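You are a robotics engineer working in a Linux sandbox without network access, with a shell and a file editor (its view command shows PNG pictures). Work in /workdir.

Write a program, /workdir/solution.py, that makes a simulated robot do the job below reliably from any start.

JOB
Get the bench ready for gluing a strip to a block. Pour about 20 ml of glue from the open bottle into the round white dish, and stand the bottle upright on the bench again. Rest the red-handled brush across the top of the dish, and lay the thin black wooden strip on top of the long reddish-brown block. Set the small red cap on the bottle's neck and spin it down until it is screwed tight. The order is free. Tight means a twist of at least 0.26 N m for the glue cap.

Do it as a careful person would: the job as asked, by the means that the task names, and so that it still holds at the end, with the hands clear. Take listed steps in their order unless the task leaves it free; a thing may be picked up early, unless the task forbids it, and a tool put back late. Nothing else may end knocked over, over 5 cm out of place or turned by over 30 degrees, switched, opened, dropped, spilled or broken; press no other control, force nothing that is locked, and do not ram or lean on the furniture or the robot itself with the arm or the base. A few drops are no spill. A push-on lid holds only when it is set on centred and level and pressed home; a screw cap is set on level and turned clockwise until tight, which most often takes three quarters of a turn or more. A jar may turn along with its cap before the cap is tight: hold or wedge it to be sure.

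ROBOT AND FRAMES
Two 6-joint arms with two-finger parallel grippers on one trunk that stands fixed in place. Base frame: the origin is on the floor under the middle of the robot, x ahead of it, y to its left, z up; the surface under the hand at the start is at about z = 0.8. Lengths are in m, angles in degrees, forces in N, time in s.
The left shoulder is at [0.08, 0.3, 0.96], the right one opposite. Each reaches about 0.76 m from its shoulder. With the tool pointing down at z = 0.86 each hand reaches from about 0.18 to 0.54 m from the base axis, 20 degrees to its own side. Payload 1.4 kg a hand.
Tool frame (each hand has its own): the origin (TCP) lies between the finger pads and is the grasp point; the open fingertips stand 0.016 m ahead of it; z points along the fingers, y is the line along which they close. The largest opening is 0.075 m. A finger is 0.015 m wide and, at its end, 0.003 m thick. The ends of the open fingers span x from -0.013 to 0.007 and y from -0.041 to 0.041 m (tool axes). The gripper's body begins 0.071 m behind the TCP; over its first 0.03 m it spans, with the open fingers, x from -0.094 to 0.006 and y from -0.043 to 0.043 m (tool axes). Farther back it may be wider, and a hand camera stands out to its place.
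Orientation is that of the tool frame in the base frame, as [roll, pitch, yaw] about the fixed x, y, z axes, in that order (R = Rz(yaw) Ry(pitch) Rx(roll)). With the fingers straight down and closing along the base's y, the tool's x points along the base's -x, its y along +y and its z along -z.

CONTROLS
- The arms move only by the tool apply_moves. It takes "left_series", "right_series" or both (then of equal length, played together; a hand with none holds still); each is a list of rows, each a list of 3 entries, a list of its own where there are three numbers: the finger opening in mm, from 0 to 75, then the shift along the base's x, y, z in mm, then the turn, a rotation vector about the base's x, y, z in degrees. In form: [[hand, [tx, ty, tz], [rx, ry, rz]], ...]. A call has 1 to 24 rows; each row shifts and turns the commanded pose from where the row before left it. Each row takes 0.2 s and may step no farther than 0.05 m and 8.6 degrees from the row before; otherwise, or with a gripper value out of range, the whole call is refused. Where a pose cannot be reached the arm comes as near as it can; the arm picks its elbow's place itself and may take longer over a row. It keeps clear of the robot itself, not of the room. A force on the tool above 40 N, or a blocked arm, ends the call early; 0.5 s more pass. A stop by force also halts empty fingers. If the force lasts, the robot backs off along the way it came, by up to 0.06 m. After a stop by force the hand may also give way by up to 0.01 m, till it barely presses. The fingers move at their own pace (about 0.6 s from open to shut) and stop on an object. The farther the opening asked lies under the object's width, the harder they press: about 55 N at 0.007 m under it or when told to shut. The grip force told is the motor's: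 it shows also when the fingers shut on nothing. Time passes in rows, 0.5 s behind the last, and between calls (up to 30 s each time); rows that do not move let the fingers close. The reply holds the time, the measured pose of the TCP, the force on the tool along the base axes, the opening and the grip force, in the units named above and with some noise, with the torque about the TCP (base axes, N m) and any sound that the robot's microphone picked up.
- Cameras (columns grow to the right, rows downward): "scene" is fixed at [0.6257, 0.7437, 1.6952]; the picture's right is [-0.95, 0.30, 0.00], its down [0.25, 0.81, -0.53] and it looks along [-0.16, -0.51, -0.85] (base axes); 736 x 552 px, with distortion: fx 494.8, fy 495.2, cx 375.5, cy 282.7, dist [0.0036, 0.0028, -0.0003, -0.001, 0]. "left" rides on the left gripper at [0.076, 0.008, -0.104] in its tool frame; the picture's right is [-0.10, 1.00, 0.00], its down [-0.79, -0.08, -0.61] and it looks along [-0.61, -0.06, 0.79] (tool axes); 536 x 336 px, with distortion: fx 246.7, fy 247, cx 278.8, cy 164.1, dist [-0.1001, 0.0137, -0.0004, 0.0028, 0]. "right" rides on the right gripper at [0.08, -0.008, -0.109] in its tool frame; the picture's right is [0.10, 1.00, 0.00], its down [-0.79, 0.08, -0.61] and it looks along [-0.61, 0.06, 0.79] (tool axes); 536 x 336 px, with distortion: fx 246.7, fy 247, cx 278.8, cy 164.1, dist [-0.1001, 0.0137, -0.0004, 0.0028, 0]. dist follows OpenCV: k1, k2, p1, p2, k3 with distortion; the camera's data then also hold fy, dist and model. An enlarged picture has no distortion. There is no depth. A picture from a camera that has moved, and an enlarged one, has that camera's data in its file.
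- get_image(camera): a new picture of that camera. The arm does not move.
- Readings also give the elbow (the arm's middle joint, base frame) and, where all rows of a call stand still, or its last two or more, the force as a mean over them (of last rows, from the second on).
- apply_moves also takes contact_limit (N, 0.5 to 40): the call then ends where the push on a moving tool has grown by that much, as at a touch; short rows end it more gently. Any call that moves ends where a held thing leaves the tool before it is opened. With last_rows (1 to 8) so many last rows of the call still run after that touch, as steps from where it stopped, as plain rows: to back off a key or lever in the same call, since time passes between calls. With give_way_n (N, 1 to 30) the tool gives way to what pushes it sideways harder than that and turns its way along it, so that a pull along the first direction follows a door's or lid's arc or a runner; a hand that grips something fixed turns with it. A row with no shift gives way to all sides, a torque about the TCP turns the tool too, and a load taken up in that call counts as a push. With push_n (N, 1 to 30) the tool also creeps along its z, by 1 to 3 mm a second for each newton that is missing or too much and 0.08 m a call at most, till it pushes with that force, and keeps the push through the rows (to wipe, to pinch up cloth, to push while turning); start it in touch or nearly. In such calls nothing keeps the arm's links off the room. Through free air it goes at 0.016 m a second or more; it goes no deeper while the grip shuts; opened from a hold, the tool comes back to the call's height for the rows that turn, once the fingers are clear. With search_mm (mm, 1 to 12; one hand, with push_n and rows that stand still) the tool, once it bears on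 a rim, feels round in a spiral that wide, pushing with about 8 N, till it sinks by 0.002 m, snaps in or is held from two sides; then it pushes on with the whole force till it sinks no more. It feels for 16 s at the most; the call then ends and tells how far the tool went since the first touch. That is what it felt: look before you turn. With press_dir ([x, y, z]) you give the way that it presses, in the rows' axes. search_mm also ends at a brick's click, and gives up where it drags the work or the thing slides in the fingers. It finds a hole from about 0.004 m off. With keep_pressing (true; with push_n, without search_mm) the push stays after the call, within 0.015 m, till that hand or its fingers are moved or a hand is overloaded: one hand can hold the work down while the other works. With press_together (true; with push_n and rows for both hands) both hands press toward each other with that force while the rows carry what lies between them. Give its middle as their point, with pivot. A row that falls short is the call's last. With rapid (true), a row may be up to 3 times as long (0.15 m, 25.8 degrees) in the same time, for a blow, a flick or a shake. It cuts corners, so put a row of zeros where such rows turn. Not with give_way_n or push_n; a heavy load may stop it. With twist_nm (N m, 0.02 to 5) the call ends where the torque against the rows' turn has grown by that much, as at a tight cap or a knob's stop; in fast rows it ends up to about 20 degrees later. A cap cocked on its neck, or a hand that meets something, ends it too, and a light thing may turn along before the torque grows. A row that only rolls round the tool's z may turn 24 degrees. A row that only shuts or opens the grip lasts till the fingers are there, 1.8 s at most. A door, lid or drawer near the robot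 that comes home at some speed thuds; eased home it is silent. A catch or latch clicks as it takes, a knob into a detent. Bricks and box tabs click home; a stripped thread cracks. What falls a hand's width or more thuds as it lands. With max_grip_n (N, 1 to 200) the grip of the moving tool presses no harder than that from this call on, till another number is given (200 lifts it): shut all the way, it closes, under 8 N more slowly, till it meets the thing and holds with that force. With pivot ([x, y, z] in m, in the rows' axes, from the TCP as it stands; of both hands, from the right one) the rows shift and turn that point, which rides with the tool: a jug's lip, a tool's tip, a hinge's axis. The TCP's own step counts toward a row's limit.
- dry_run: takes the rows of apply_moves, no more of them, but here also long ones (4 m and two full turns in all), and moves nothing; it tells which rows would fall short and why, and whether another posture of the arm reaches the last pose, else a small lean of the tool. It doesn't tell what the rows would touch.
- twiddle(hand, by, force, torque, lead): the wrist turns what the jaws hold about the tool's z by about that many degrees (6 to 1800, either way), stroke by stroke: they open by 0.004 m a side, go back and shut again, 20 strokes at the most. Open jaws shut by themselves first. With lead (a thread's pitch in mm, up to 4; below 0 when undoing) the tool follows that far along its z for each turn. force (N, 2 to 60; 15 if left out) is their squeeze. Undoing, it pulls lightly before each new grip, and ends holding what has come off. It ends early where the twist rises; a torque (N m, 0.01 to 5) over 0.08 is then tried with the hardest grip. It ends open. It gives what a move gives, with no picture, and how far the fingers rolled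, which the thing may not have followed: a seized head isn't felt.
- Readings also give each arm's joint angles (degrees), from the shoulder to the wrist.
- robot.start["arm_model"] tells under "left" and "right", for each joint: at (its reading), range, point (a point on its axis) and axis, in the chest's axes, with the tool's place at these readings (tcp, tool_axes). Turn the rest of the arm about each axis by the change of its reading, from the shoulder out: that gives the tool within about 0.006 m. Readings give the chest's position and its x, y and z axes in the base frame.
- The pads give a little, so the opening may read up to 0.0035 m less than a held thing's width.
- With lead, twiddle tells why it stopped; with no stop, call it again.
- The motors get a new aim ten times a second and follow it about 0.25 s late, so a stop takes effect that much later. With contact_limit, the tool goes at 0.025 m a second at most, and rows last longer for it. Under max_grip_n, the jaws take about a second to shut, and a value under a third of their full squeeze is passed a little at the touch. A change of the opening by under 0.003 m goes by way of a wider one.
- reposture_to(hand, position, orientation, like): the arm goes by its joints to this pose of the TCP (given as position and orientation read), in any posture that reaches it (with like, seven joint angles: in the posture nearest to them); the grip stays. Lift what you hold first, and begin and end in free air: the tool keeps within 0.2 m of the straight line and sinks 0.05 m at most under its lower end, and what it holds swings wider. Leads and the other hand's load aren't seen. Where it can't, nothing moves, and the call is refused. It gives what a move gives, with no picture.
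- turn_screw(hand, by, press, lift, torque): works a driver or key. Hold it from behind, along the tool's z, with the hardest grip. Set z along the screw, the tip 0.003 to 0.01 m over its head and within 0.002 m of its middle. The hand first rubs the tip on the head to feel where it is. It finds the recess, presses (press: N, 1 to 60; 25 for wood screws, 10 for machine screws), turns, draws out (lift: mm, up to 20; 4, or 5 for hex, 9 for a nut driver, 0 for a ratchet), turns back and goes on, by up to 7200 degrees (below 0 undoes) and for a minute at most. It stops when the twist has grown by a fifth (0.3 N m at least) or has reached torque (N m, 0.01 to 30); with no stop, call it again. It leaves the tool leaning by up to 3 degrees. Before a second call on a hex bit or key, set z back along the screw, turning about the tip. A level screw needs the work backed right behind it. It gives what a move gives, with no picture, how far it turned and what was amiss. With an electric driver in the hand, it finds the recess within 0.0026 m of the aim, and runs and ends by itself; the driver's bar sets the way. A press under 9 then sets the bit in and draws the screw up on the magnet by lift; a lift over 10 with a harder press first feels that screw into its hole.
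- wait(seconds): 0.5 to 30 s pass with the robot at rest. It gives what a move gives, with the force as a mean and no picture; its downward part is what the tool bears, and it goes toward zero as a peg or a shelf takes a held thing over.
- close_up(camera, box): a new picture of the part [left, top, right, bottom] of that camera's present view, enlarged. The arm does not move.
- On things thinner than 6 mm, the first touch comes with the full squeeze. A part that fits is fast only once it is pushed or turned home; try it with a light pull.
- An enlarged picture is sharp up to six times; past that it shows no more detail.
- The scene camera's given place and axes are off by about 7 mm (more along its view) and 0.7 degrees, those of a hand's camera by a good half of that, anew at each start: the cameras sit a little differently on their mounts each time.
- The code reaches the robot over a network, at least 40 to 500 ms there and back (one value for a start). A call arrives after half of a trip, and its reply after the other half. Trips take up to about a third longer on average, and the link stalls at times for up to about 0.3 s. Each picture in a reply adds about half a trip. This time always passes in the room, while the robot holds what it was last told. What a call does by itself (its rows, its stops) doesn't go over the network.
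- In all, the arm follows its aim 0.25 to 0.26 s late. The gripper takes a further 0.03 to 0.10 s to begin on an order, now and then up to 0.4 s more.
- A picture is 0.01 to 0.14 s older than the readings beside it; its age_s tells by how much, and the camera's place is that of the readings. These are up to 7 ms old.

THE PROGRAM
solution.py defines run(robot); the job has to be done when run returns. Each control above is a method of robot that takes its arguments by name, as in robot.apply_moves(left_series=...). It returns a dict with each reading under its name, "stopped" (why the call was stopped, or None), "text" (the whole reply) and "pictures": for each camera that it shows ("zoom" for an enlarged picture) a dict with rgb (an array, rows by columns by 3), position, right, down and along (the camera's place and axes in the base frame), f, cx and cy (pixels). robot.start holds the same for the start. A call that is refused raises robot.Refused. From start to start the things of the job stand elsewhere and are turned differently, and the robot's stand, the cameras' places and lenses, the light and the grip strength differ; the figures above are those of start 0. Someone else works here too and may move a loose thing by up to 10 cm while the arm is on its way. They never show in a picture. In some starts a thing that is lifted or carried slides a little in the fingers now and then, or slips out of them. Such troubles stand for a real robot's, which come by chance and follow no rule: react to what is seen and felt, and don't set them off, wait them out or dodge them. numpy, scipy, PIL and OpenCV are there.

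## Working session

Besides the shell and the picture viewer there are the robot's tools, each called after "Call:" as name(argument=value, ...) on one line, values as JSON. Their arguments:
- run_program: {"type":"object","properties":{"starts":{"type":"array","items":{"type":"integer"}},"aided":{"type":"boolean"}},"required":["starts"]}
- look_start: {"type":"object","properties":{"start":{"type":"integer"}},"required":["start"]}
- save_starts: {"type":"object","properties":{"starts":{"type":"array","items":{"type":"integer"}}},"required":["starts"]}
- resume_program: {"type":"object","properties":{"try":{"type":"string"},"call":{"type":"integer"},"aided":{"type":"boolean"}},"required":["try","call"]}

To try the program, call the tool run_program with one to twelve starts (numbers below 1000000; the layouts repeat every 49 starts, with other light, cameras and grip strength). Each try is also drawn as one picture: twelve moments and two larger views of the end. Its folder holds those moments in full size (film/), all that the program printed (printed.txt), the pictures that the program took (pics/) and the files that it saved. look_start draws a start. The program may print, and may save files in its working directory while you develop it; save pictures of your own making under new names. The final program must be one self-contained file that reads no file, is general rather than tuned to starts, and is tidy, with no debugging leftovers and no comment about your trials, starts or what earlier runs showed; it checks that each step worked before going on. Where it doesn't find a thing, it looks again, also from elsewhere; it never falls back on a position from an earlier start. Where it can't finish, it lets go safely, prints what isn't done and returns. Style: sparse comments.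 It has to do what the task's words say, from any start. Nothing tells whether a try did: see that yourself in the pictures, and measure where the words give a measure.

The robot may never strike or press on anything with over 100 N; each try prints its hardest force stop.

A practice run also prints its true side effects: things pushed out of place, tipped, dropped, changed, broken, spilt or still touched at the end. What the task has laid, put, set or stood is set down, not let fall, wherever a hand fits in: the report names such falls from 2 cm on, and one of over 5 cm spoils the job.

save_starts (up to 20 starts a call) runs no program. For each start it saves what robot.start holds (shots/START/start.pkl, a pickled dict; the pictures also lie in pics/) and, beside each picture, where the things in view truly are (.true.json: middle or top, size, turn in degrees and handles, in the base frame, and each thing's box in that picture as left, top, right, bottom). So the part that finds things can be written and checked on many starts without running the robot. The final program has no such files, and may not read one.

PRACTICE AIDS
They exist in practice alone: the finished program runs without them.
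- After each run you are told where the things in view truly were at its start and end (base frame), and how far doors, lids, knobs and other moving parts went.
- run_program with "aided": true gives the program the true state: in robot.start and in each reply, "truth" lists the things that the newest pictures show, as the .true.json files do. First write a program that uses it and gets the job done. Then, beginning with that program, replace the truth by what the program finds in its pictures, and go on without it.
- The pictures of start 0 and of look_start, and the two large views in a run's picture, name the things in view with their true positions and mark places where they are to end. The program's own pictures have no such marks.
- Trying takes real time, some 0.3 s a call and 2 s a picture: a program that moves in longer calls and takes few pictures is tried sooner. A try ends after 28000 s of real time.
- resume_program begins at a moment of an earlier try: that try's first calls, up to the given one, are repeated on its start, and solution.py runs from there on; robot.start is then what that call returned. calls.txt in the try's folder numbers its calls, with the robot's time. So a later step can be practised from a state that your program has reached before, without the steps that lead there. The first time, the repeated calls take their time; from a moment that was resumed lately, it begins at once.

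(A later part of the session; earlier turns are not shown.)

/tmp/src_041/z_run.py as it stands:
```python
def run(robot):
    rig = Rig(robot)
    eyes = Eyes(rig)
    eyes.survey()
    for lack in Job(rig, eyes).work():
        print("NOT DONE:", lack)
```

View /tmp/v.png

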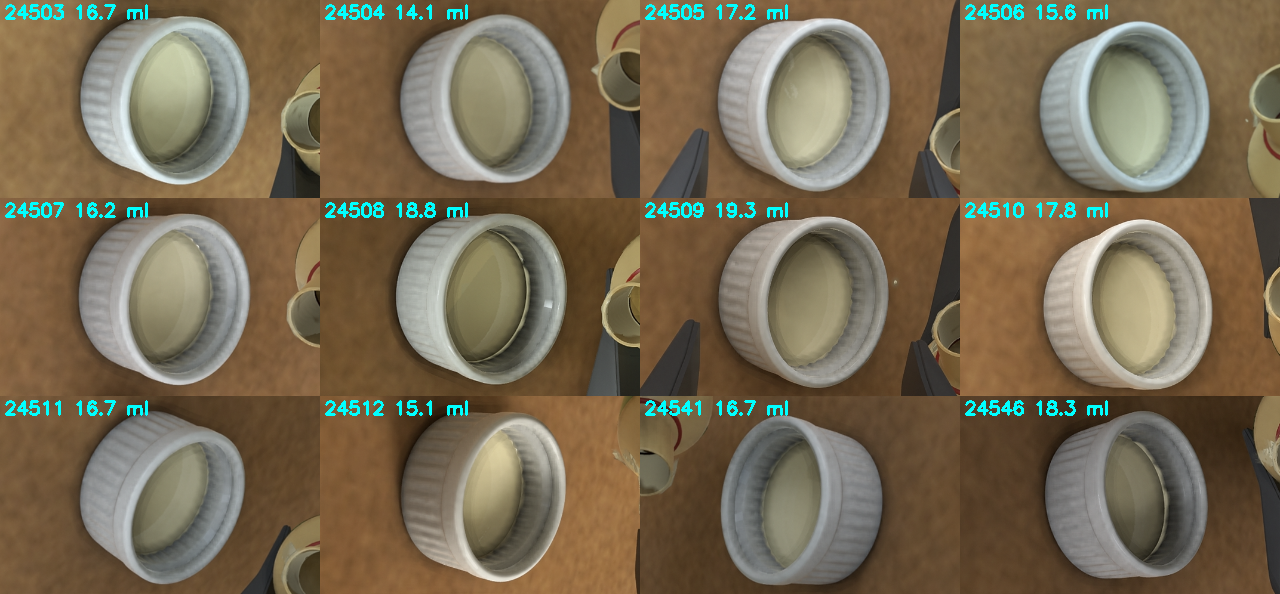

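```bash
cd /workdir; wc -l src/*; cat src/h_job.py
```

```text
   189 src/a_geom.py
   222 src/b_view.py
    71 src/c_body.py
   278 src/d_things.py
   280 src/e_rig.py
   371 src/f_eyes.py
   340 src/g_hands.py
   355 src/h_job.py
     6 src/z_run.py
  2112 total
# ---------------------------------------------------------------- the job

TILTS = np.array([65, 78, 88, 100]) * DEG
# Penalty, aim short of the dish's middle, first tilt, search step, distances to watch from: at ease, and stretched.
POURING = ((0, 0, 50 * DEG, 8 * DEG, (0.24, 0.3, 0.38)), (1, 0.008, 62 * DEG, 4 * DEG, (0.3, 0.38, 0.46)))
WANTED, ENOUGH, AFTERFLOW = 20, 17, 1.7
STROKE = 60 * DEG
TIGHT = 0.42
TRIES = 6
WRENCH = pose(pointing(0, 65 * DEG), [0, 0, 0.014])


def attempt(action, *arguments):
    """Run an action; if it fails, say why and return False."""
    try:
        action(*arguments)
    except Exception as trouble:
        print(f"{action.__name__} failed: {trouble}")
        return False
    return True


class Job:
    def __init__(self, rig, eyes):
        self.rig, self.eyes, self.hands = rig, eyes, Hands(rig, eyes)
        self.bottle, self.dish, self.block, self.brush, self.cap, self.strip, _ = rig.things.values()
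        self.poured, self.tight = 0.0, False

    def strip_goals(self):
        along, angle, pitch = mesh([0, -0.02, 0.02, -0.04, 0.04], np.arange(-90, 90, 9) * DEG,
                                   np.array([0, -10, 10]) * DEG)
        poses = self.block.T @ standing(along, 0, angle, self.block.size[2] + 0.044 * abs(pitch)) @ pose(ry(pitch))
        return poses, 6 * abs(along) + 1.5 * abs(angle) + 1.5 * (abs(angle) > 20 * DEG) + 8 * abs(pitch)

    def brush_goals(self):
        angle, along, pitch = mesh(np.arange(0, 360, 8) * DEG, [0, -0.008, 0.008], np.array([0, -11, 11]) * DEG)
        poses = self.dish.T @ standing(0 * angle, 0, angle, 0.033 + 0.035 * abs(pitch)) @ pose(ry(pitch))
        poses = poses @ standing(along, 0, 0, 0)
        crowded = ramp(self.hands.room(self.brush, poses, self.dish), 0.03, 0.008)
        return poses, crowded + 40 * abs(along) + 8 * abs(pitch)

    def lay_strip(self):
        self.hands.lay(self.strip, self.block, self.strip_goals)

    def rest_brush(self):
        self.hands.lay(self.brush, self.dish, self.brush_goals)

    def tipped(self, azimuth, roll, short, tilt):
        """The bottle tilted toward an azimuth, with its lip over the dish."""
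        R = rz(azimuth) @ ry(tilt)
        lip = self.dish.place - [short, 0, 0] + np.multiply.outer(0.074 + 0.06 * np.maximum(85 * DEG - tilt, 0), UP)
        return pose(R @ rz(roll), lip - R @ [0.011, 0, 0.114])

    def pourings(self, arm, hold, short, first, step):
        """The ways an arm can tip the bottle, their postures and their costs, the best first."""
        angles = np.arange(0, 2 * np.pi - 0.01, step)
        ways = np.stack(mesh(angles, angles, [short], [first]), 1)
        q = arm.posture(self.tipped(ways[:, :1], ways[:, 1:2], short, np.r_[first, TILTS]) @ inv(hold))
        smooth = (arm.slack(q).min(1) > 3 * DEG) & (abs(np.diff(q, axis=1)).max((1, 2)) < 35 * DEG)
        ways, q = ways[smooth], q[smooth]
        if not len(q):
            return ways, q, np.zeros(0)
        floor, room = (a.reshape(len(q), -1).min(1) for a in self.rig.clearance(
            arm, q.reshape(-1, 6), 0.053, (self.bottle, hold), partner=mirrored(self.rig.other(arm).hand, PARK)))
        cost = ramp(arm.slack(q).min(1), 16 * DEG, 2 * DEG) ** 2
        cost += ramp(room, 0.02, 0.004) ** 2 + ramp(floor, 0.025, 0.007) ** 2
        if arm.held:
            cost += 2 * ramp(abs(q[:, 0, 5] - arm.q[5]), 80 * DEG, 130 * DEG)
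        order = [k for k in np.argsort(cost) if floor[k] > 0.008 and room[k] > 0.005]
        return ways[order], q[order], cost[order]

    def in_sight(self, arm, hold, postures, lenses):
        """For each lens, the share of the dish's far wall that the pouring arm never covers."""
        centres, radii = arm.spheres(postures, 0.053)
        bottle = carry(arm.tool(postures) @ hold, box([0], [0], [20, 45, 70, 100]))
        centres = np.concatenate([centres, bottle], 1).reshape(-1, 3)
        radii = np.tile(np.r_[radii, 0.027, 0.027, 0.027, 0.014], len(postures)) + 0.008
        away = self.dish.place - lenses
        angle = np.arctan2(away[:, 1], away[:, 0])[:, None] + np.linspace(-1.2, 1.2, 5)
        wall = self.dish.place + np.stack([0.03 * np.cos(angle), 0.03 * np.sin(angle), 0.02 + 0 * angle], -1)
        rays, offsets = unit(lenses[:, None] - wall), centres - wall[:, :, None]
        along = np.maximum(np.einsum("lwi,lwci->lwc", rays, offsets), 0)
        return ((offsets ** 2).sum(-1) - along ** 2 > radii ** 2).all(-1).mean(1)

    def plan_pour(self, arm, hold):
        """The cost, the way to tip the bottle, the wrist's roll, and the posture in which the other hand watches."""
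        watcher, best = self.rig.other(arm), (np.inf, None, 0, None)
        for penalty, short, first, step, distances in POURING:
            stands, strain = self.eyes.vantages(watcher, self.dish.place + 0.02 * UP, distances, (42, 52, 62))
            stands, strain = stands[np.argsort(strain)[:240]], np.sort(strain)[:240]
            lenses = (watcher.tool(stands) @ watcher.mount)[:, :3, 3]
            away = lenses - self.dish.place
            strain += 2 * np.linalg.norm(away, axis=1) + 2 * abs(unit(away)[:, 2] - 0.77)
            for way, q, cost in list(zip(*self.pourings(arm, hold, short, first, step)))[:50]:
                if cost + penalty + strain.min(initial=np.inf) < best[0] - 0.1:
                    room = np.min([self.rig.clearance(watcher, stands, partner=posture)[1] for posture in q[::2]], 0)
                    costs = cost + penalty + strain + np.where(room > 0.02, ramp(room, 0.05, 0.02), np.inf)
                    costs += 4 * (1 - self.in_sight(arm, hold, q[2:], lenses))
                    best = min(best, (costs.min(), way, q[0, 5], stands[np.argmin(costs)]), key=lambda one: one[0])
            if best[0] < 2.5:
                break
        return best

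    def aim_bottle(self):
        """Bring the tilted bottle and the other hand's camera to the dish; returns the arm and the way to tip."""
        rig, eyes, hands, dish = self.rig, self.eyes, self.hands, self.dish
        eyes.hunt(dish)
        finish = np.full((2, len(grips(self.bottle))), np.inf)
        finish[:, 0], _, rolls, _ = zip(*(self.plan_pour(arm, inv(grips(self.bottle)[0])) for arm in hands.arms))
        arm = hands.fetch(self.bottle, finish, rolls)
        watcher = rig.other(arm)
        for _ in range(3):
            hands.check_grip(arm)
            planned = dish.T
            cost, way, _, stand = self.plan_pour(arm, arm.hold)
            if cost == np.inf:
                raise Trouble("no way to pour with the dish in sight")
            rig.travel(arm, self.tipped(*way) @ inv(arm.hold), 0.45, rest=2)
            hands.check_grip(arm)
            rig.travel(watcher, stand, rest=2)
            if eyes.review([eyes.look(watcher)], dish) and gap(planned, dish.T)[0] < 0.012:
                return arm, way
            rig.park(watcher)
            if dish.lost:
                break
        raise Trouble("the dish is not under the bottle")

    def tip(self, arm, way, tilt, speed=0.4):
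        path = arm.posture(self.tipped(*way[:3], np.linspace(lean(self.bottle.T), tilt, 12)) @ inv(arm.hold))
        self.rig.play({arm: path}, speed, rest=1)

    def pour(self):
        """Tip the bottle by small steps while the glue is seen to rise, then stand it where it can be capped."""
        rig, eyes, hands = self.rig, self.eyes, self.hands
        arm, way = self.aim_bottle()
        watcher = rig.other(arm)
        view = eyes.look(watcher)

        def measure():
            close = eyes.zoom(watcher, view, carry(self.dish.T, lathe((40, 0), (40, 35))))
            self.poured = eyes.glue_in(self.dish, close)
            return self.poured

        try:
            tilt = 76 * DEG
            for _ in range(4):
                if measure() > ENOUGH:
                    break
                self.tip(arm, way, 66 * DEG)
                hands.check_grip(arm)
                gain = 0
                while self.poured + 0.4 * gain < WANTED - AFTERFLOW and tilt < 115 * DEG:
                    step = np.clip((WANTED - 2 - self.poured - gain) / 11, 0.3 * (gain < 1),
                                   2.2 if self.poured < 0.2 else 1.0)
                    tilt, before = tilt + step * DEG, self.poured
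                    self.tip(arm, way, tilt)
                    gain = max(measure() - before, 0)
                self.tip(arm, way, 68 * DEG, 0.8)
                rig.call("wait", seconds=1.5)
                tilt -= 0.5 * DEG
        finally:
            self.tip(arm, way, way[3], 0.7)
        rig.park(watcher)
        stations = self.stations()
        hands.put(arm, lambda: stations)

    def setting_costs(self, bottles):
        """For each bottle, arm and grip, what it costs to set the cap on its neck."""
        tools = bottles[:, None, None] @ turns(self.bottle)[:, None] @ shifted(grips(self.cap), 0.11 * UP)
        costs = np.stack([self.hands.risk(arm, tools, self.cap, self.bottle).min(1) for arm in self.hands.arms], 1)
        tilts = np.array(HANDLING["cap"][3])
        return costs + np.where(tilts < 0, np.inf, (abs(tilts - 20) / 35) ** 2)

    def tightening_costs(self, bottles):
        """For each bottle, holding arm and side to hold it from, what it costs to screw the cap down."""
        bottles, costs = bottles[:, None] @ turns(self.bottle, 10), []
        for holder in self.hands.arms:
            holding = self.hands.risk(holder, bottles @ grips(self.bottle)[0], self.bottle, self.cap, alone=True)
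            turning = self.hands.risk(self.rig.other(holder), bottles @ shifted(WRENCH, self.bottle.seat * UP),
                                      self.cap, self.bottle, alone=True)
            costs.append(holding + np.max([np.roll(turning, k, 1) for k in range(-3, 4)], 0))
        return np.stack(costs, 1)

    def stations(self):
        """Places to stand the bottle for capping, with their costs."""
        spots = self.hands.spots(self.bottle)
        costs = self.tightening_costs(spots).min((1, 2))
        spots, costs = spots[costs < np.inf], costs[costs < np.inf]
        if not len(spots):
            raise Trouble("no place where both hands reach the bottle")
        costs += 0.5 * ramp(self.hands.room(self.bottle, spots), 0.06, 0.02)
        costs += 0.5 * ramp(self.dish.distance(spots[:, :3, 3]), 0.11, 0.05)
        costs += self.setting_costs(spots).min((1, 2)) + np.linalg.norm(spots[:, :3, 3] - self.bottle.place, axis=1)
        return spots, costs

    def station_bottle(self):
        """See that the bottle stands where it can be capped."""
        for _ in range(3):
            self.eyes.hunt(self.bottle)
            here = self.tightening_costs(self.bottle.T[None]).min()
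            if self.cap.support is None:
                here += self.setting_costs(self.bottle.T[None]).min()
            if here < 1.2:
                return
            stations = self.stations()
            if here < stations[1].min() + 0.3:
                return
            if self.cap.support:
                self.cap.T = None
            self.hands.lay(self.bottle, None, lambda: stations)
            if self.cap.support:
                self.cap.T = shifted(self.bottle.T, self.bottle.seat * UP)
        raise Trouble("the bottle does not stay where both hands reach it")

    def set_cap(self):
        rig, hands, bottle, cap = self.rig, self.hands, self.bottle, self.cap
        self.station_bottle()
        arm = hands.fetch(cap, self.setting_costs(bottle.T[None])[0])
        R = hands.bring(arm, lambda: (shifted(bottle.T, bottle.size * UP)[None], np.zeros(1)), bottle)[:3, :3]

        def at(height):
            return pose(R, bottle.place + bottle.size * UP + aside + height * UP) @ inv(arm.hold)

        for k in range(18):
            radius, angle = 0.0007 * (k % 6) ** 0.5, 2.4 * (k - 1)
            aside = rz(heading(arm.T)) @ [0.0004 + radius * np.cos(angle), 0.7 * radius * np.sin(angle), 0]
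            rig.slide(arm, at(0.01), 0.2, rest=2)
            before = bottle.place
            hands.examine(arm, bottle)
            if bottle.lost or np.linalg.norm(bottle.place - before) > 0.01:
                raise Trouble("the bottle is not under the cap")
            rig.slide(arm, at(0.005), 0.12, rest=1)
            rig.settle(arm, at(0.0015), 0.0006, 6)
            for height in np.arange(-0.002, -0.025, -0.0035):
                rig.slide(arm, at(height), 0.12, rest=1, touching=True)
                if arm.T[2, 3] > at(height + 0.004)[2, 3]:
                    break
            if arm.T[2, 3] < at(-0.012)[2, 3]:
                cap.support = bottle
                return hands.release(arm)
        raise Trouble("the cap does not go onto the neck")

    def hold_and_grip(self):
        rig, hands, bottle, cap = self.rig, self.hands, self.bottle, self.cap
        self.station_bottle()
        costs = self.tightening_costs(bottle.T[None])[0]
        k, turned = np.unravel_index(np.argmin(costs), costs.shape)
        holder, side = hands.arms[k], turns(bottle, 10)[turned]
        turner = rig.other(holder)
        rig.park(turner)
        if not hands.grasp(holder, bottle, side @ grips(bottle)[0]):
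            raise Trouble("the bottle has moved")
        cap.T = shifted(bottle.T, bottle.seat * UP) @ side
        start = cap.T @ pose(rz(STROKE / 2)) @ WRENCH
        rig.fingers(turner, 0.05)
        rig.travel(turner, drawn_back(start, 0.055), rest=2)
        for back in (0.03, 0):
            if not self.eyes.steer_by(turner, cap, 0.018):
                cap.lost = True
                raise Trouble("the cap is not on the bottle")
            rig.slide(turner, drawn_back(start, back), 0.3, rest=2)
        return holder, turner

    def tighten(self):
        """Hold the bottle with one hand and turn the cap with the other, stroke by stroke."""
        rig, cap = self.rig, self.cap
        holder, turner = self.hold_and_grip()

        def swing(start, end, press):
            return turner.posture(shifted(cap.T, -press * UP) @ pose(rz(np.linspace(start, end, 16))) @ WRENCH)

        idle, twist = None, 0
        for _ in range(12):
            rig.settle(turner, cap.T @ pose(rz(STROKE / 2)) @ WRENCH, 0.001, 2)
            rig.fingers(turner, 0, max_grip_n=40)
            if abs(turner.width - cap.size[0]) > 0.005:
                raise Trouble("the fingers did not close on the cap")
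            angle = STROKE / 2
            while angle > -STROKE / 2 and twist < TIGHT:
                start, angle = angle, angle - (4 if twist > 0.1 else 15.1) * DEG
                rig.play({turner: swing(start, angle, 0.003)}, 0.4, rest=2, touching=True)
                felt = (turner.moment[2] - holder.moment[2]) / 2
                idle = np.clip(felt, -0.1, 0.15) if idle is None else idle
                twist = felt - idle
            rig.fingers(turner, 0.05)
            self.tight = twist >= TIGHT
            if self.tight:
                break
            rig.play({turner: swing(angle, STROKE / 2, 0)}, 0.8, rest=2)
            self.eyes.steer_by(turner, cap, 0.008)
        rig.slide(turner, self.hands.clear_of(turner, turner.T, -turner.T[:3, 2], 0.06), 0.4)
        self.hands.release(holder)
        if not self.tight:
            raise Trouble("the cap turns without getting tight")

    def rests_on(self, thing, support, *within):
        """Whether a thing was last seen on its support, their middles that near along the longer one's axes."""
        if not (thing.known and support.known and thing.support is support):
            return False
        longer, shorter = sorted((thing, support), key=lambda one: -one.size[0])
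        return (abs(carry(inv(longer.T), shorter.place)[0, :2]) < within).all()

    def undone(self):
        """The steps still to do, in their order."""
        capped = self.cap.support is self.bottle
        self.tight &= capped or not self.cap.known
        steps = [("the strip is not on the block", self.lay_strip, self.rests_on(self.strip, self.block, 0.06, 0.015)),
                 ("the glue is not poured", self.pour, self.poured > ENOUGH - 0.5),
                 ("the cap is not on the bottle", self.set_cap, capped or self.tight),
                 ("the cap is not tight", self.tighten, self.tight),
                 ("the brush is not across the dish", self.rest_brush,
                  self.rests_on(self.brush, self.dish, 0.022, 0.016))]
        return [(lack, step) for lack, step, done in steps if not done]

    def clear_hands(self):
        """Let go of everything and park, the hands that carry nothing first; False if one stays full."""
        for arm in sorted(self.hands.arms, key=lambda arm: bool(arm.held)):
            for _ in range(3):
                if attempt(self.hands.let_go, arm):
                    break
        return not any(arm.held for arm in self.hands.arms)

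    def find_all(self):
        """Look again for the job's things that have gone missing."""
        for thing in (self.bottle, self.dish, self.block, self.brush, self.cap, self.strip):
            if thing.T is not None and not attempt(self.eyes.hunt, thing):
                thing.T = thing.support = None

    def look_over(self):
        self.clear_hands()
        self.eyes.review(self.eyes.tiles())

    def work(self):
        """Do the steps until a last look finds nothing left that can be done; returns what is lacking."""
        tries, looked = {}, False
        while True:
            self.find_all()
            steps = [step for _, step in self.undone()]
            if self.set_cap in steps:
                steps = [step for step in steps if step != self.tighten]
            if self.cap.support or self.brush.support:
                steps = [step for step in steps if step != self.pour]
            steps = [step for step in steps if tries.get(step, 0) < TRIES]
            if not steps and looked:
                return [lack for lack, _ in self.undone()]
            looked = not steps
            if looked:
                attempt(self.look_over)
                continue
            self.hands.whim = 0.4 * tries.get(steps[0], 0)
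            tries[steps[0]] = tries.get(steps[0], 0) + 1
            if not attempt(steps[0]) and not self.clear_hands():
                return [lack for lack, _ in self.undone()] + ["a hand is not empty"]
```

```bash
cd /workdir; cat dev/amounts.py; cat dev/build.sh; cat src/z_run.py; cat dev/x18.py
```

```text
from off import *
import os
ims=[]
for d in sorted(glob.glob(f'/workdir/runs/{sys.argv[1]}_start*')):
    run=os.path.basename(d); S=int(run.split('start')[1])
    calls=[l.split() for l in open(d+'/calls.txt') if l[0].isdigit()]
    fs=sorted(f[:-4] for f in os.listdir(d+'/pics') if f.endswith('zoom.png'))
    z=[k for k,c in enumerate(calls) if c[-1]=='close_up']; assert len(z)==len(fs)
    last=[k for k in z if calls[k-1][-1]=='wait' and calls[k-2][-1]=='apply_moves' and calls[k-3][-1]=='close_up'][-1]
    p=picture(run,fs[z.index(last)]); v=View(p,camera_pose(p))
    rig=world(S%49); eyes=Eyes(rig); dish=rig.things['dish']
    for t in rig.things.values():
        if t is not dish: t.T=None
    c=on_plane(v.T,v.rays(np.array([[v.shape[1]/2,v.shape[0]/2]])),BENCH+.0175)[0]
    # turn the camera so that the known dish sits in the middle of the picture
    a,b=unit(c-v.T[:3,3]),unit(dish.place+.0175*UP-v.T[:3,3]); v.T=pose(spin(np.cross(a,b))@v.T[:3,:3],v.T[:3,3])
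    for reaches in ((0.006,0.003,0.002),(0.002,0.001,0.001)):
        mid=shifted(dish.T,.0175*UP)
        F,sup=dish.refine([v],lambda x: mid@nudge(x)@pose(p=-.0175*UP),[.03,.03,.03,.15,.15,.001],reaches)
        v.T=dish.T@inv(F)@v.T
    try: ml=f'{eyes.glue_in(dish,v):.1f} ml'
    except Trouble as e: ml='?'
    own=[l.split()[3] for l in open(d+'/log.txt') if ' glue ' in l][-1:] if os.path.exists(d+'/log.txt') else ''
    print(S,ml,f'{sup:.2f}',*own,end='; ')
    im=cv2.resize(v.rgb,(320,int(320*v.shape[0]/v.shape[1]))).copy(); cv2.putText(im,f'{S} {ml}',(4,18),0,.6,(0,255,255),2); ims.append(im)
show(ims,4)
#!/bin/bash
# build.sh [experiment]: solution.py = src parts (+ dev tools + experiment)
cd /workdir
if [ -z "$1" ]; then cat src/[a-z]_*.py > solution.py; else cat src/[a-y]_*.py dev/tools.py dev/xc.py dev/$1.py > solution.py; fi
python -m py_compile solution.py
def run(robot):
    rig = Rig(robot)
    eyes = Eyes(rig)
    lacks = Job(rig, eyes).work() if attempt(eyes.survey) else ["the whole job, as the bench could not be surveyed"]
    for lack in lacks:
        print("NOT DONE:", lack)
def run(robot):
    job=start(robot); guarded(job,job.work)
```

```bash
cd /workdir; cat src/g_hands.py
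```

```text
# ---------------------------------------------------------------- handling

# Width where it is held, opening on the way there, squeeze, and the tool's tilts.
HANDLING = {
    "bottle": (0.053, 0.075, 40, (-55, -35, -10, 15, 35, 50, 62)),
    "cap": (0.029, 0.055, 30, (0, -30, -15, 15, 30, 42, 50)),
    "brush": (0.0275, 0.05, 14, (0, -30, -15, 15, 30, 42, 50)),
    "strip": (0.02, 0.044, 30, (0, -30, -15, 15, 30, 42, 50)),
}
RELAY = 0.7


def grips(thing):
    """Poses of the tool in the thing's frame, one for each tilt."""
    tilt = np.array(HANDLING[thing.name][3]) * DEG
    R = pointing(0, tilt)
    if thing.name == "bottle":
        x, z = 0.002 * np.sign(tilt), np.interp(tilt / DEG, [-55, -35, 35, 62], [0.06, 0.062, 0.062, 0.064])
    elif thing.name == "cap":
        x, z = -0.003 * np.sin(tilt), np.where(tilt == 0, 0.023, 0.02)
    else:
        lowest = (R @ np.array([[0.007, -0.008], [0, 0], [0.016, 0.016]]))[:, 2].min(1)
        x, z = -0.012 * np.sin(tilt), (0.001 if thing.name == "strip" else 0.002) - lowest
    tools = pose(R, np.c_[x, 0 * x, z])
    if thing.name == "brush":
        ferrule, handle = (standing(x, 0, np.array([0, np.pi]), 0)[:, None] @ tools for x in (0.006, -0.064))
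        return np.concatenate([*ferrule, handle[0], handle[1, tilt < 35 * DEG]])
    return tools


def off_middle(grip):
    return abs(grip[..., 0, 3]) > 0.04


def turns(thing, step=15):
    """Turns about the upright axis that leave a thing the same."""
    return pose(rz(np.arange(0, 2 * np.pi - 0.01, thing.symmetry or step * DEG)))


def drawn_back(T, distance):
    return T @ pose(p=(0, 0, -distance))


def pushed(thing, along, push):
    """The poses a long thing slides through while a finger pushes that far across it, that far from its middle."""
    gyration, poses = thing.size[0] ** 2 / 12, [np.tile(thing.T, (len(push), 1, 1))]
    for share in np.linspace(0, 1, 9)[1:]:
        x, y, _ = carry(inv(poses[-1]) @ thing.T, np.c_[along, share * push, 0 * push][:, None])[:, 0].T
        moved = y * gyration / (gyration + x ** 2) * (abs(x) < thing.size[0] / 2)
        poses.append(poses[-1] @ standing(0, moved, moved * x / gyration, 0))
    return np.array(poses)


class Hands:
    """Taking things up and setting them down, by way of other places on the bench where the reach demands it."""

    def __init__(self, rig, eyes):
        self.rig, self.eyes, self.arms = rig, eyes, list(rig.arms.values())
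        self.whim = 0.0

    def risk(self, arm, tools, thing, support=None, alone=False, opening=None):
        """A cost for each tool pose at which the thing is taken or left; infinite where that cannot be."""
        shape, tools = tools.shape[:-2], tools.reshape(-1, 4, 4)
        partner = False if alone else mirrored(self.rig.other(arm).hand, PARK)
        q, back, up = (arm.posture(T) for T in (tools, drawn_back(tools, 0.035), shifted(tools, 0.02 * UP)))
        spare = np.min([arm.slack(q), arm.slack(back) + 2 * DEG, arm.slack(up) + 2 * DEG], 0)
        cost, reachable = np.full(len(q), np.inf), np.nonzero(spare > 2 * DEG)[0]
        for k in np.array_split(reachable, len(reachable) // 300 + 1) if len(reachable) else []:
            floor, room = np.min([self.rig.clearance(arm, postures[k], opening or HANDLING[thing.name][1], (None, None),
                                                     (thing, support), partner) for postures in (q, back)], 0)
            strain = ramp(spare[k], 16 * DEG, 2 * DEG) ** 2 + 1.5 * ramp(room, 0.025, 0.003) ** 2
            cost[k] = np.where((floor > 0.003) & (room > 0.003), strain + 0.1 * (1 + tools[k, 2, 2]), np.inf)
        return (cost + self.whim * self.rig.random.random(len(cost))).reshape(shape)

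    def room(self, thing, poses, support=None):
        """How far the thing would be from the other things at each pose."""
        skin = carry(poses, thing.skin[::len(thing.skin) // 60 + 1])
        others = [other for other in self.rig.things.values() if other.T is not None and other not in (thing, support)]
        return np.min([other.distance(skin.reshape(-1, 3)).reshape(len(poses), -1).min(1) for other in others], 0)

    def spots(self, thing):
        """Free places on the bench within both arms' workplace."""
        low, high, step = self.rig.low + 0.045, self.rig.high - 0.07, 0.035 if thing.round else 0.05
        poses = standing(*mesh(np.arange(max(low[0], 0.27), min(high[0], 0.62), step),
                               np.arange(max(low[1], -0.32), 0.37, step),
                               [0] if thing.round else np.arange(0, thing.symmetry - 0.01, 30 * DEG)))
        poses = np.concatenate([poses, standing(*thing.place[:2], heading(thing.T))[None]])
        on_bench = carry(poses, thing.skin)[..., 0].min(1) > self.rig.low[0] + 0.005
        return poses[on_bench & (self.room(thing, poses) > 0.025)]

    def plan(self, thing, finish, rolls=None):
        """The best first grip, given what it costs to finish with each arm and tilt, and the wrists' rolls for that.

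        Returns the arm, the grip, and the places with their costs at which to leave the thing for
        another grip (None if this grip can finish). The arm is None if no grip reaches the thing.
        """
        def tables(poses, step):
            tools = poses[:, None, None] @ turns(thing, step)[:, None] @ grips(thing)
            costs = np.array([self.risk(arm, tools, thing) for arm in self.arms]) + 2.5 * off_middle(grips(thing))
            last = costs + finish[:, None, None]
            for k, roll in enumerate(rolls or []):
                last[k] += 2 * ramp(abs(self.arms[k].posture(tools)[..., 5] - roll), 70 * DEG, 130 * DEG)
            return costs, last

        def choice(costs):
            a, _, k, t = np.unravel_index(np.argmin(costs), costs.shape)
            return self.arms[a], turns(thing, 5)[k] @ grips(thing)[t]

        here, direct = tables(thing.T[None], 5)
        if direct.min() < RELAY + 0.1 + finish.min():
            return *choice(direct), None
        spots = self.spots(thing)
        spots = spots[np.linalg.norm(spots[:, :3, 3] - thing.place, axis=1) > (0.03 if thing.round else 0)]
        way = 0.3 * np.linalg.norm(spots[:, :3, 3] - thing.place, axis=1)
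        costs, last = tables(spots, 15)
        costs, lying = costs.min(2) + way[:, None], last.min((0, 2, 3))
        onward = (costs + lying[:, None]).min(1) + RELAY
        lying = np.minimum(lying, (costs + onward[:, None]).min((0, 2)))
        onward = (costs + lying[:, None]).min(1) + RELAY
        indirect = here + onward[:, None, None]
        if min(direct.min(), indirect.min()) == np.inf:
            if onward.min() < np.inf and not thing.round:
                return None, None, None
            raise Trouble(f"no way to take the {thing.name} where it is needed")
        if direct.min() <= indirect.min():
            return *choice(direct), None
        return *choice(indirect), (spots, lying + way)

    def fetch(self, thing, finish, rolls=None):
        """Take the thing up in a grip that can finish, after shifting it if need be; returns the arm."""
        for _ in range(8):
            self.eyes.hunt(thing)
            arm, grip, relay = self.plan(thing, finish, rolls)
            if arm is None:
                self.rake(thing)
                continue
            self.rig.park(self.rig.other(arm))
            if self.grasp(arm, thing, grip):
                self.lift(arm)
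                if relay is None:
                    return arm
                self.put(arm, lambda: relay)
        raise Trouble(f"the {thing.name} could not be brought within reach")

    def rake(self, thing):
        """Slide a flat thing that no grip reaches to a better place with the shut fingers."""
        rig, planned, options = self.rig, thing.T, []
        along, push = mesh(np.array([-0.32, -0.18, 0, 0.18, 0.32]) * thing.size[0],
                           [-0.08, -0.05, -0.03, 0.03, 0.05, 0.08])
        passed = pushed(thing, along, push)
        room = self.room(thing, passed.reshape(-1, 4, 4)).reshape(len(passed), -1)
        free = (room > np.minimum(room[0] - 0.002, 0.006)).all(0)
        free &= (passed[-1, :, :2, 3] > rig.low + 0.04).all(1)
        tools = passed[-1, :, None, None] @ turns(thing)[:, None] @ grips(thing)
        after = np.min([self.risk(arm, tools, thing).min((1, 2)) for arm in self.arms], 0)
        azimuth, tilt, roll = mesh(np.arange(0, 360, 15) * DEG, np.array([0, 25, 40, 48, 55]) * DEG,
                                   np.arange(-80, 81, 40) * DEG)
        R = pointing(azimuth, tilt) @ rz(roll)
        tips = R @ box([-7, 7], [-4, 4], [16]).T
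        shut = pose(R, 0.002 * UP - tips[np.arange(len(R)), :, np.argmin(tips[:, 2], 1)])
        way = np.sign(push)[:, None, None] * thing.T[:3, 1]
        touches = shifted(shut, (thing.place + along[:, None] * thing.T[:3, 0])[:, None] - way * thing.size[1] / 2)
        starts = shifted(touches, -way * (0.004 + thing.size[2] * np.maximum(1, 1.45 * np.tan(tilt)))[:, None])
        ends = shifted(touches, way * abs(push)[:, None, None])
        for arm in self.arms:
            distance, now = (np.linalg.norm(T[..., :3, 3] - arm_base(arm.hand), axis=-1) for T in (passed[-1], thing.T))
            nearness = np.where(free & (distance < max(now, 0.58)), np.minimum(after, 30 * distance), np.inf)
            costs = self.risk(arm, starts, None, opening=0.002) + self.risk(arm, ends, thing, opening=0.002)
            costs += 0.2 * abs(roll) + (nearness + 3 * abs(push))[:, None]
            k = np.unravel_index(np.argmin(costs), costs.shape)
            options.append((costs[k], arm, starts[k], ends[k], passed[-1, k[0]]))
        cost, arm, start, end, result = min(options, key=lambda option: option[0])
        if cost == np.inf:
            raise Trouble(f"the {thing.name} is out of reach")
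        rig.park(rig.other(arm))
        rig.fingers(arm, 0.002)
        rig.travel(arm, self.clear_of(arm, start, UP, 0.04), rest=2)
        if self.eyes.review([self.eyes.look(arm)], thing) and gap(planned, thing.T)[0] < 0.01:
            rig.slide(arm, start, 0.25, rest=1)
            rig.settle(arm, start, tries=2)
            rig.slide(arm, end, 0.2, touching=True)
            thing.T, thing.lost = result, True
            rig.slide(arm, self.clear_of(arm, arm.T, UP, 0.07), 0.4, rest=2)
            self.eyes.seek(thing, [self.eyes.look(arm), self.eyes.around(thing)], 0.12)

    def clear_of(self, arm, T, way, distance):
        """A reachable pose about that far from T and roughly that way, with the same axes."""
        inward = unit((arm_base(arm.hand) - T[:3, 3]) * [1, 1, 0])
        ways = unit(np.array([way, way + 0.4 * inward, way + UP, way + inward, way - 0.4 * inward, way + 2 * inward]))
        poses = shifted(T, (np.array([1, 0.75, 0.5, 0.3])[:, None, None] * distance * ways).reshape(-1, 3))
        q = arm.posture(poses)
        room = self.rig.clearance(arm, q)[1]
        good = (arm.slack(q) > 2 * DEG) & (room > min(0.012, room.max() - 0.001))
        return poses[np.argmax(good)]

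    def grasp(self, arm, thing, grip):
        """Close the fingers on the thing; False if it turns out to be elsewhere."""
        rig, eyes, planned = self.rig, self.eyes, thing.T
        width, opening, squeeze, _ = HANDLING[thing.name]
        rig.fingers(arm, opening)
        T = thing.T @ grip
        rig.travel(arm, self.clear_of(arm, T, unit(UP - T[:3, 2]), 0.1), rest=2)
        for back in (0.06 if thing.name == "bottle" else 0.035, 0.02, 0):
            if not eyes.review([eyes.look(arm)], thing):
                thing.lost = True
            moved, turned = gap(planned, thing.T)
            if thing.lost or moved > 0.012 or turned > 8 * DEG:
                rig.slide(arm, self.clear_of(arm, arm.T, -arm.T[:3, 2], 0.04))
                return False
            T = drawn_back(thing.T @ grip, back)
            if back > 0.03:
                rig.travel(arm, self.clear_of(arm, thing.T @ grip, -T[:3, 2], back), 0.6, rest=2)
            else:
                rig.slide(arm, T, 0.35, rest=2 if back else 1)
        rig.settle(arm, T, 0.0012, 3)
        rig.fingers(arm, 0, max_grip_n=45 if off_middle(grip) else squeeze)
        if not width - 0.006 < arm.width < width + 0.003:
            thing.lost = True
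            self.release(arm, opening)
            raise Trouble(f"the fingers did not close on the {thing.name}")
        view = eyes.look(arm)
        thing.T = shifted(thing.T, arm.T[:3, 1] * [1, 1, 0] * -carry(inv(arm.T) @ thing.T, grip[:3, 3])[0, 1])
        eyes.review([view], thing)
        arm.held, arm.hold, thing.support = thing, inv(arm.T) @ thing.T, None
        arm.first_hold = arm.hold
        arm.hold_bias = inv(arm.hold) @ eyes.in_hand(arm, view, arm.hold)[0]
        return True

    def examine(self, arm, focus=None):
        """Check the grip and the things around; True if the focus is in sight."""
        view = self.eyes.look(arm)
        if arm.width < HANDLING[arm.held.name][0] - 0.007:
            raise Trouble(f"the {arm.held.name} has slipped out")
        seen, edged = self.eyes.in_hand(arm, view, arm.hold @ arm.hold_bias)
        if edged > 0.45:
            arm.hold = seen @ inv(arm.hold_bias)
            arm.follow()
        return self.eyes.review([view], focus)

    def check_grip(self, arm):
        self.examine(arm)
        if gap(arm.hold, arm.first_hold)[0] > 0.012:
            raise Trouble(f"the {arm.held.name} has slid in the fingers")

    def lift(self, arm):
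        T = self.clear_of(arm, arm.T, UP, 0.03)
        self.rig.slide(arm, T, 0.25, rest=1)
        self.rig.settle(arm, T, 0.005, 2)
        self.check_grip(arm)

    def landing(self, arm, poses, costs, support):
        """The best of some poses for the held thing; on the bench it may lean a little if it must."""
        thing = arm.held
        poses, costs = poses[np.argsort(costs)[:400]], np.sort(costs)[:400]
        costs = costs + np.where(self.room(thing, poses, support) > 0.008, 0, np.inf)
        for give in (0,) if support else (0, 4, -4, 8, -8):
            tools = poses[:, None] @ turns(thing, 10) @ inv(arm.hold) @ pose(ry(give * DEG))
            swing = abs(arm.posture(tools) - arm.q).max(-1)
            total = costs[:, None] + self.risk(arm, tools, thing, support) + 0.1 * swing
            total += 2 * ramp(swing, 100 * DEG, 140 * DEG) * (thing.name == "bottle")
            if total.min() < np.inf:
                return tools[np.unravel_index(np.argmin(total), total.shape)] @ arm.hold
        raise Trouble(f"no place within reach for the {thing.name}")

    def bring(self, arm, goals, support=None):
        """Carry the held thing to just above the best of goals(), which gives poses and their costs; returns that."""
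        rig, thing = self.rig, arm.held
        for _ in range(4):
            goal = self.landing(arm, *goals(), support)
            before = support and support.T
            rig.travel(arm, self.clear_of(arm, goal @ inv(arm.hold), UP, 0.025),
                       0.45 if thing.name == "bottle" else 0.7, rest=2)
            if not self.examine(arm, support) and support:
                self.eyes.review([self.eyes.around(support)], support)
            if support and support.lost:
                raise Trouble(f"the {support.name} is gone")
            if support:
                if gap(before, support.T)[0] > 0.015 or gap(before, support.T)[1] > 10 * DEG:
                    continue
                goal = support.T @ inv(before) @ goal
            if self.room(thing, goal[None], support)[0] > 0.004 and arm.slack(arm.posture(goal @ inv(arm.hold))) > 0:
                return goal
        raise Trouble(f"the {thing.name} could not be set down")

    def put(self, arm, goals, support=None):
        """Set the held thing down and let go."""
        self.lower(arm, self.bring(arm, goals, support) @ inv(arm.hold))
        arm.held.support = support
        self.release(arm)

    def lower(self, arm, T):
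        """Come down to a pose, and on until the load rests."""
        above = shifted(T, 0.006 * UP)
        self.rig.slide(arm, above, 0.25, rest=1)
        self.rig.settle(arm, above, 0.002, 2)
        for depth in (0.003, 0.006, 0.01, 0.014):
            height = arm.T[2, 3]
            self.rig.slide(arm, shifted(T, -depth * UP), 0.12, rest=1, touching=True)
            if arm.T[2, 3] > T[2, 3] - depth + 0.0025 or height - arm.T[2, 3] < 0.0008:
                break

    def release(self, arm, opening=None):
        """Open the fingers and draw back."""
        thing, T = arm.held, arm.T
        if thing:
            opening = HANDLING[thing.name][1]
            self.rig.slide(arm, shifted(T, (0.001 if thing.support else -0.002) * UP), 0.3, touching=True)
            thing.T = standing(*thing.place[:2], heading(thing.T), thing.level)
        arm.held = None
        self.rig.fingers(arm, opening)
        self.rig.slide(arm, self.clear_of(arm, T, -T[:3, 2], 0.06 if opening > 0.07 else 0.045), 0.35, rest=2)
        self.eyes.review([self.eyes.look(arm)], thing)

    def lay(self, thing, support, goals):
        """Move a thing onto a support, to one of goals()."""
        if support:
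            self.eyes.hunt(support)
        poses, costs = goals()
        costs = costs + np.where(self.room(thing, poses, support) > 0.008, 0, np.inf)
        tools = poses[:, None, None] @ turns(thing)[:, None] @ grips(thing)
        finish = np.array([(self.risk(arm, tools, thing, support).min(1) + costs[:, None]).min(0) for arm in self.arms])
        self.put(self.fetch(thing, finish), goals, support)

    def let_go(self, arm):
        """Set down whatever the hand still holds, and take it out of the way."""
        thing = arm.held
        if thing and arm.width < HANDLING[thing.name][0] - 0.007:
            arm.held, thing.lost = None, True
            thing.T = standing(*thing.place[:2], heading(thing.T))
            self.eyes.seek(thing, [self.eyes.look(arm), self.eyes.around(thing)], 0.16)
        if arm.held and thing.place[2] > BENCH + 0.004:
            spots = self.spots(thing)
            self.put(arm, lambda: (spots, 3 * np.linalg.norm(spots[:, :3, 3] - thing.place, axis=1)))
        elif arm.held:
            self.release(arm)
        elif arm.opening == 0:
            self.release(arm, 0.05 if arm.width > 0.004 else 0.002)
        self.rig.park(arm)
```

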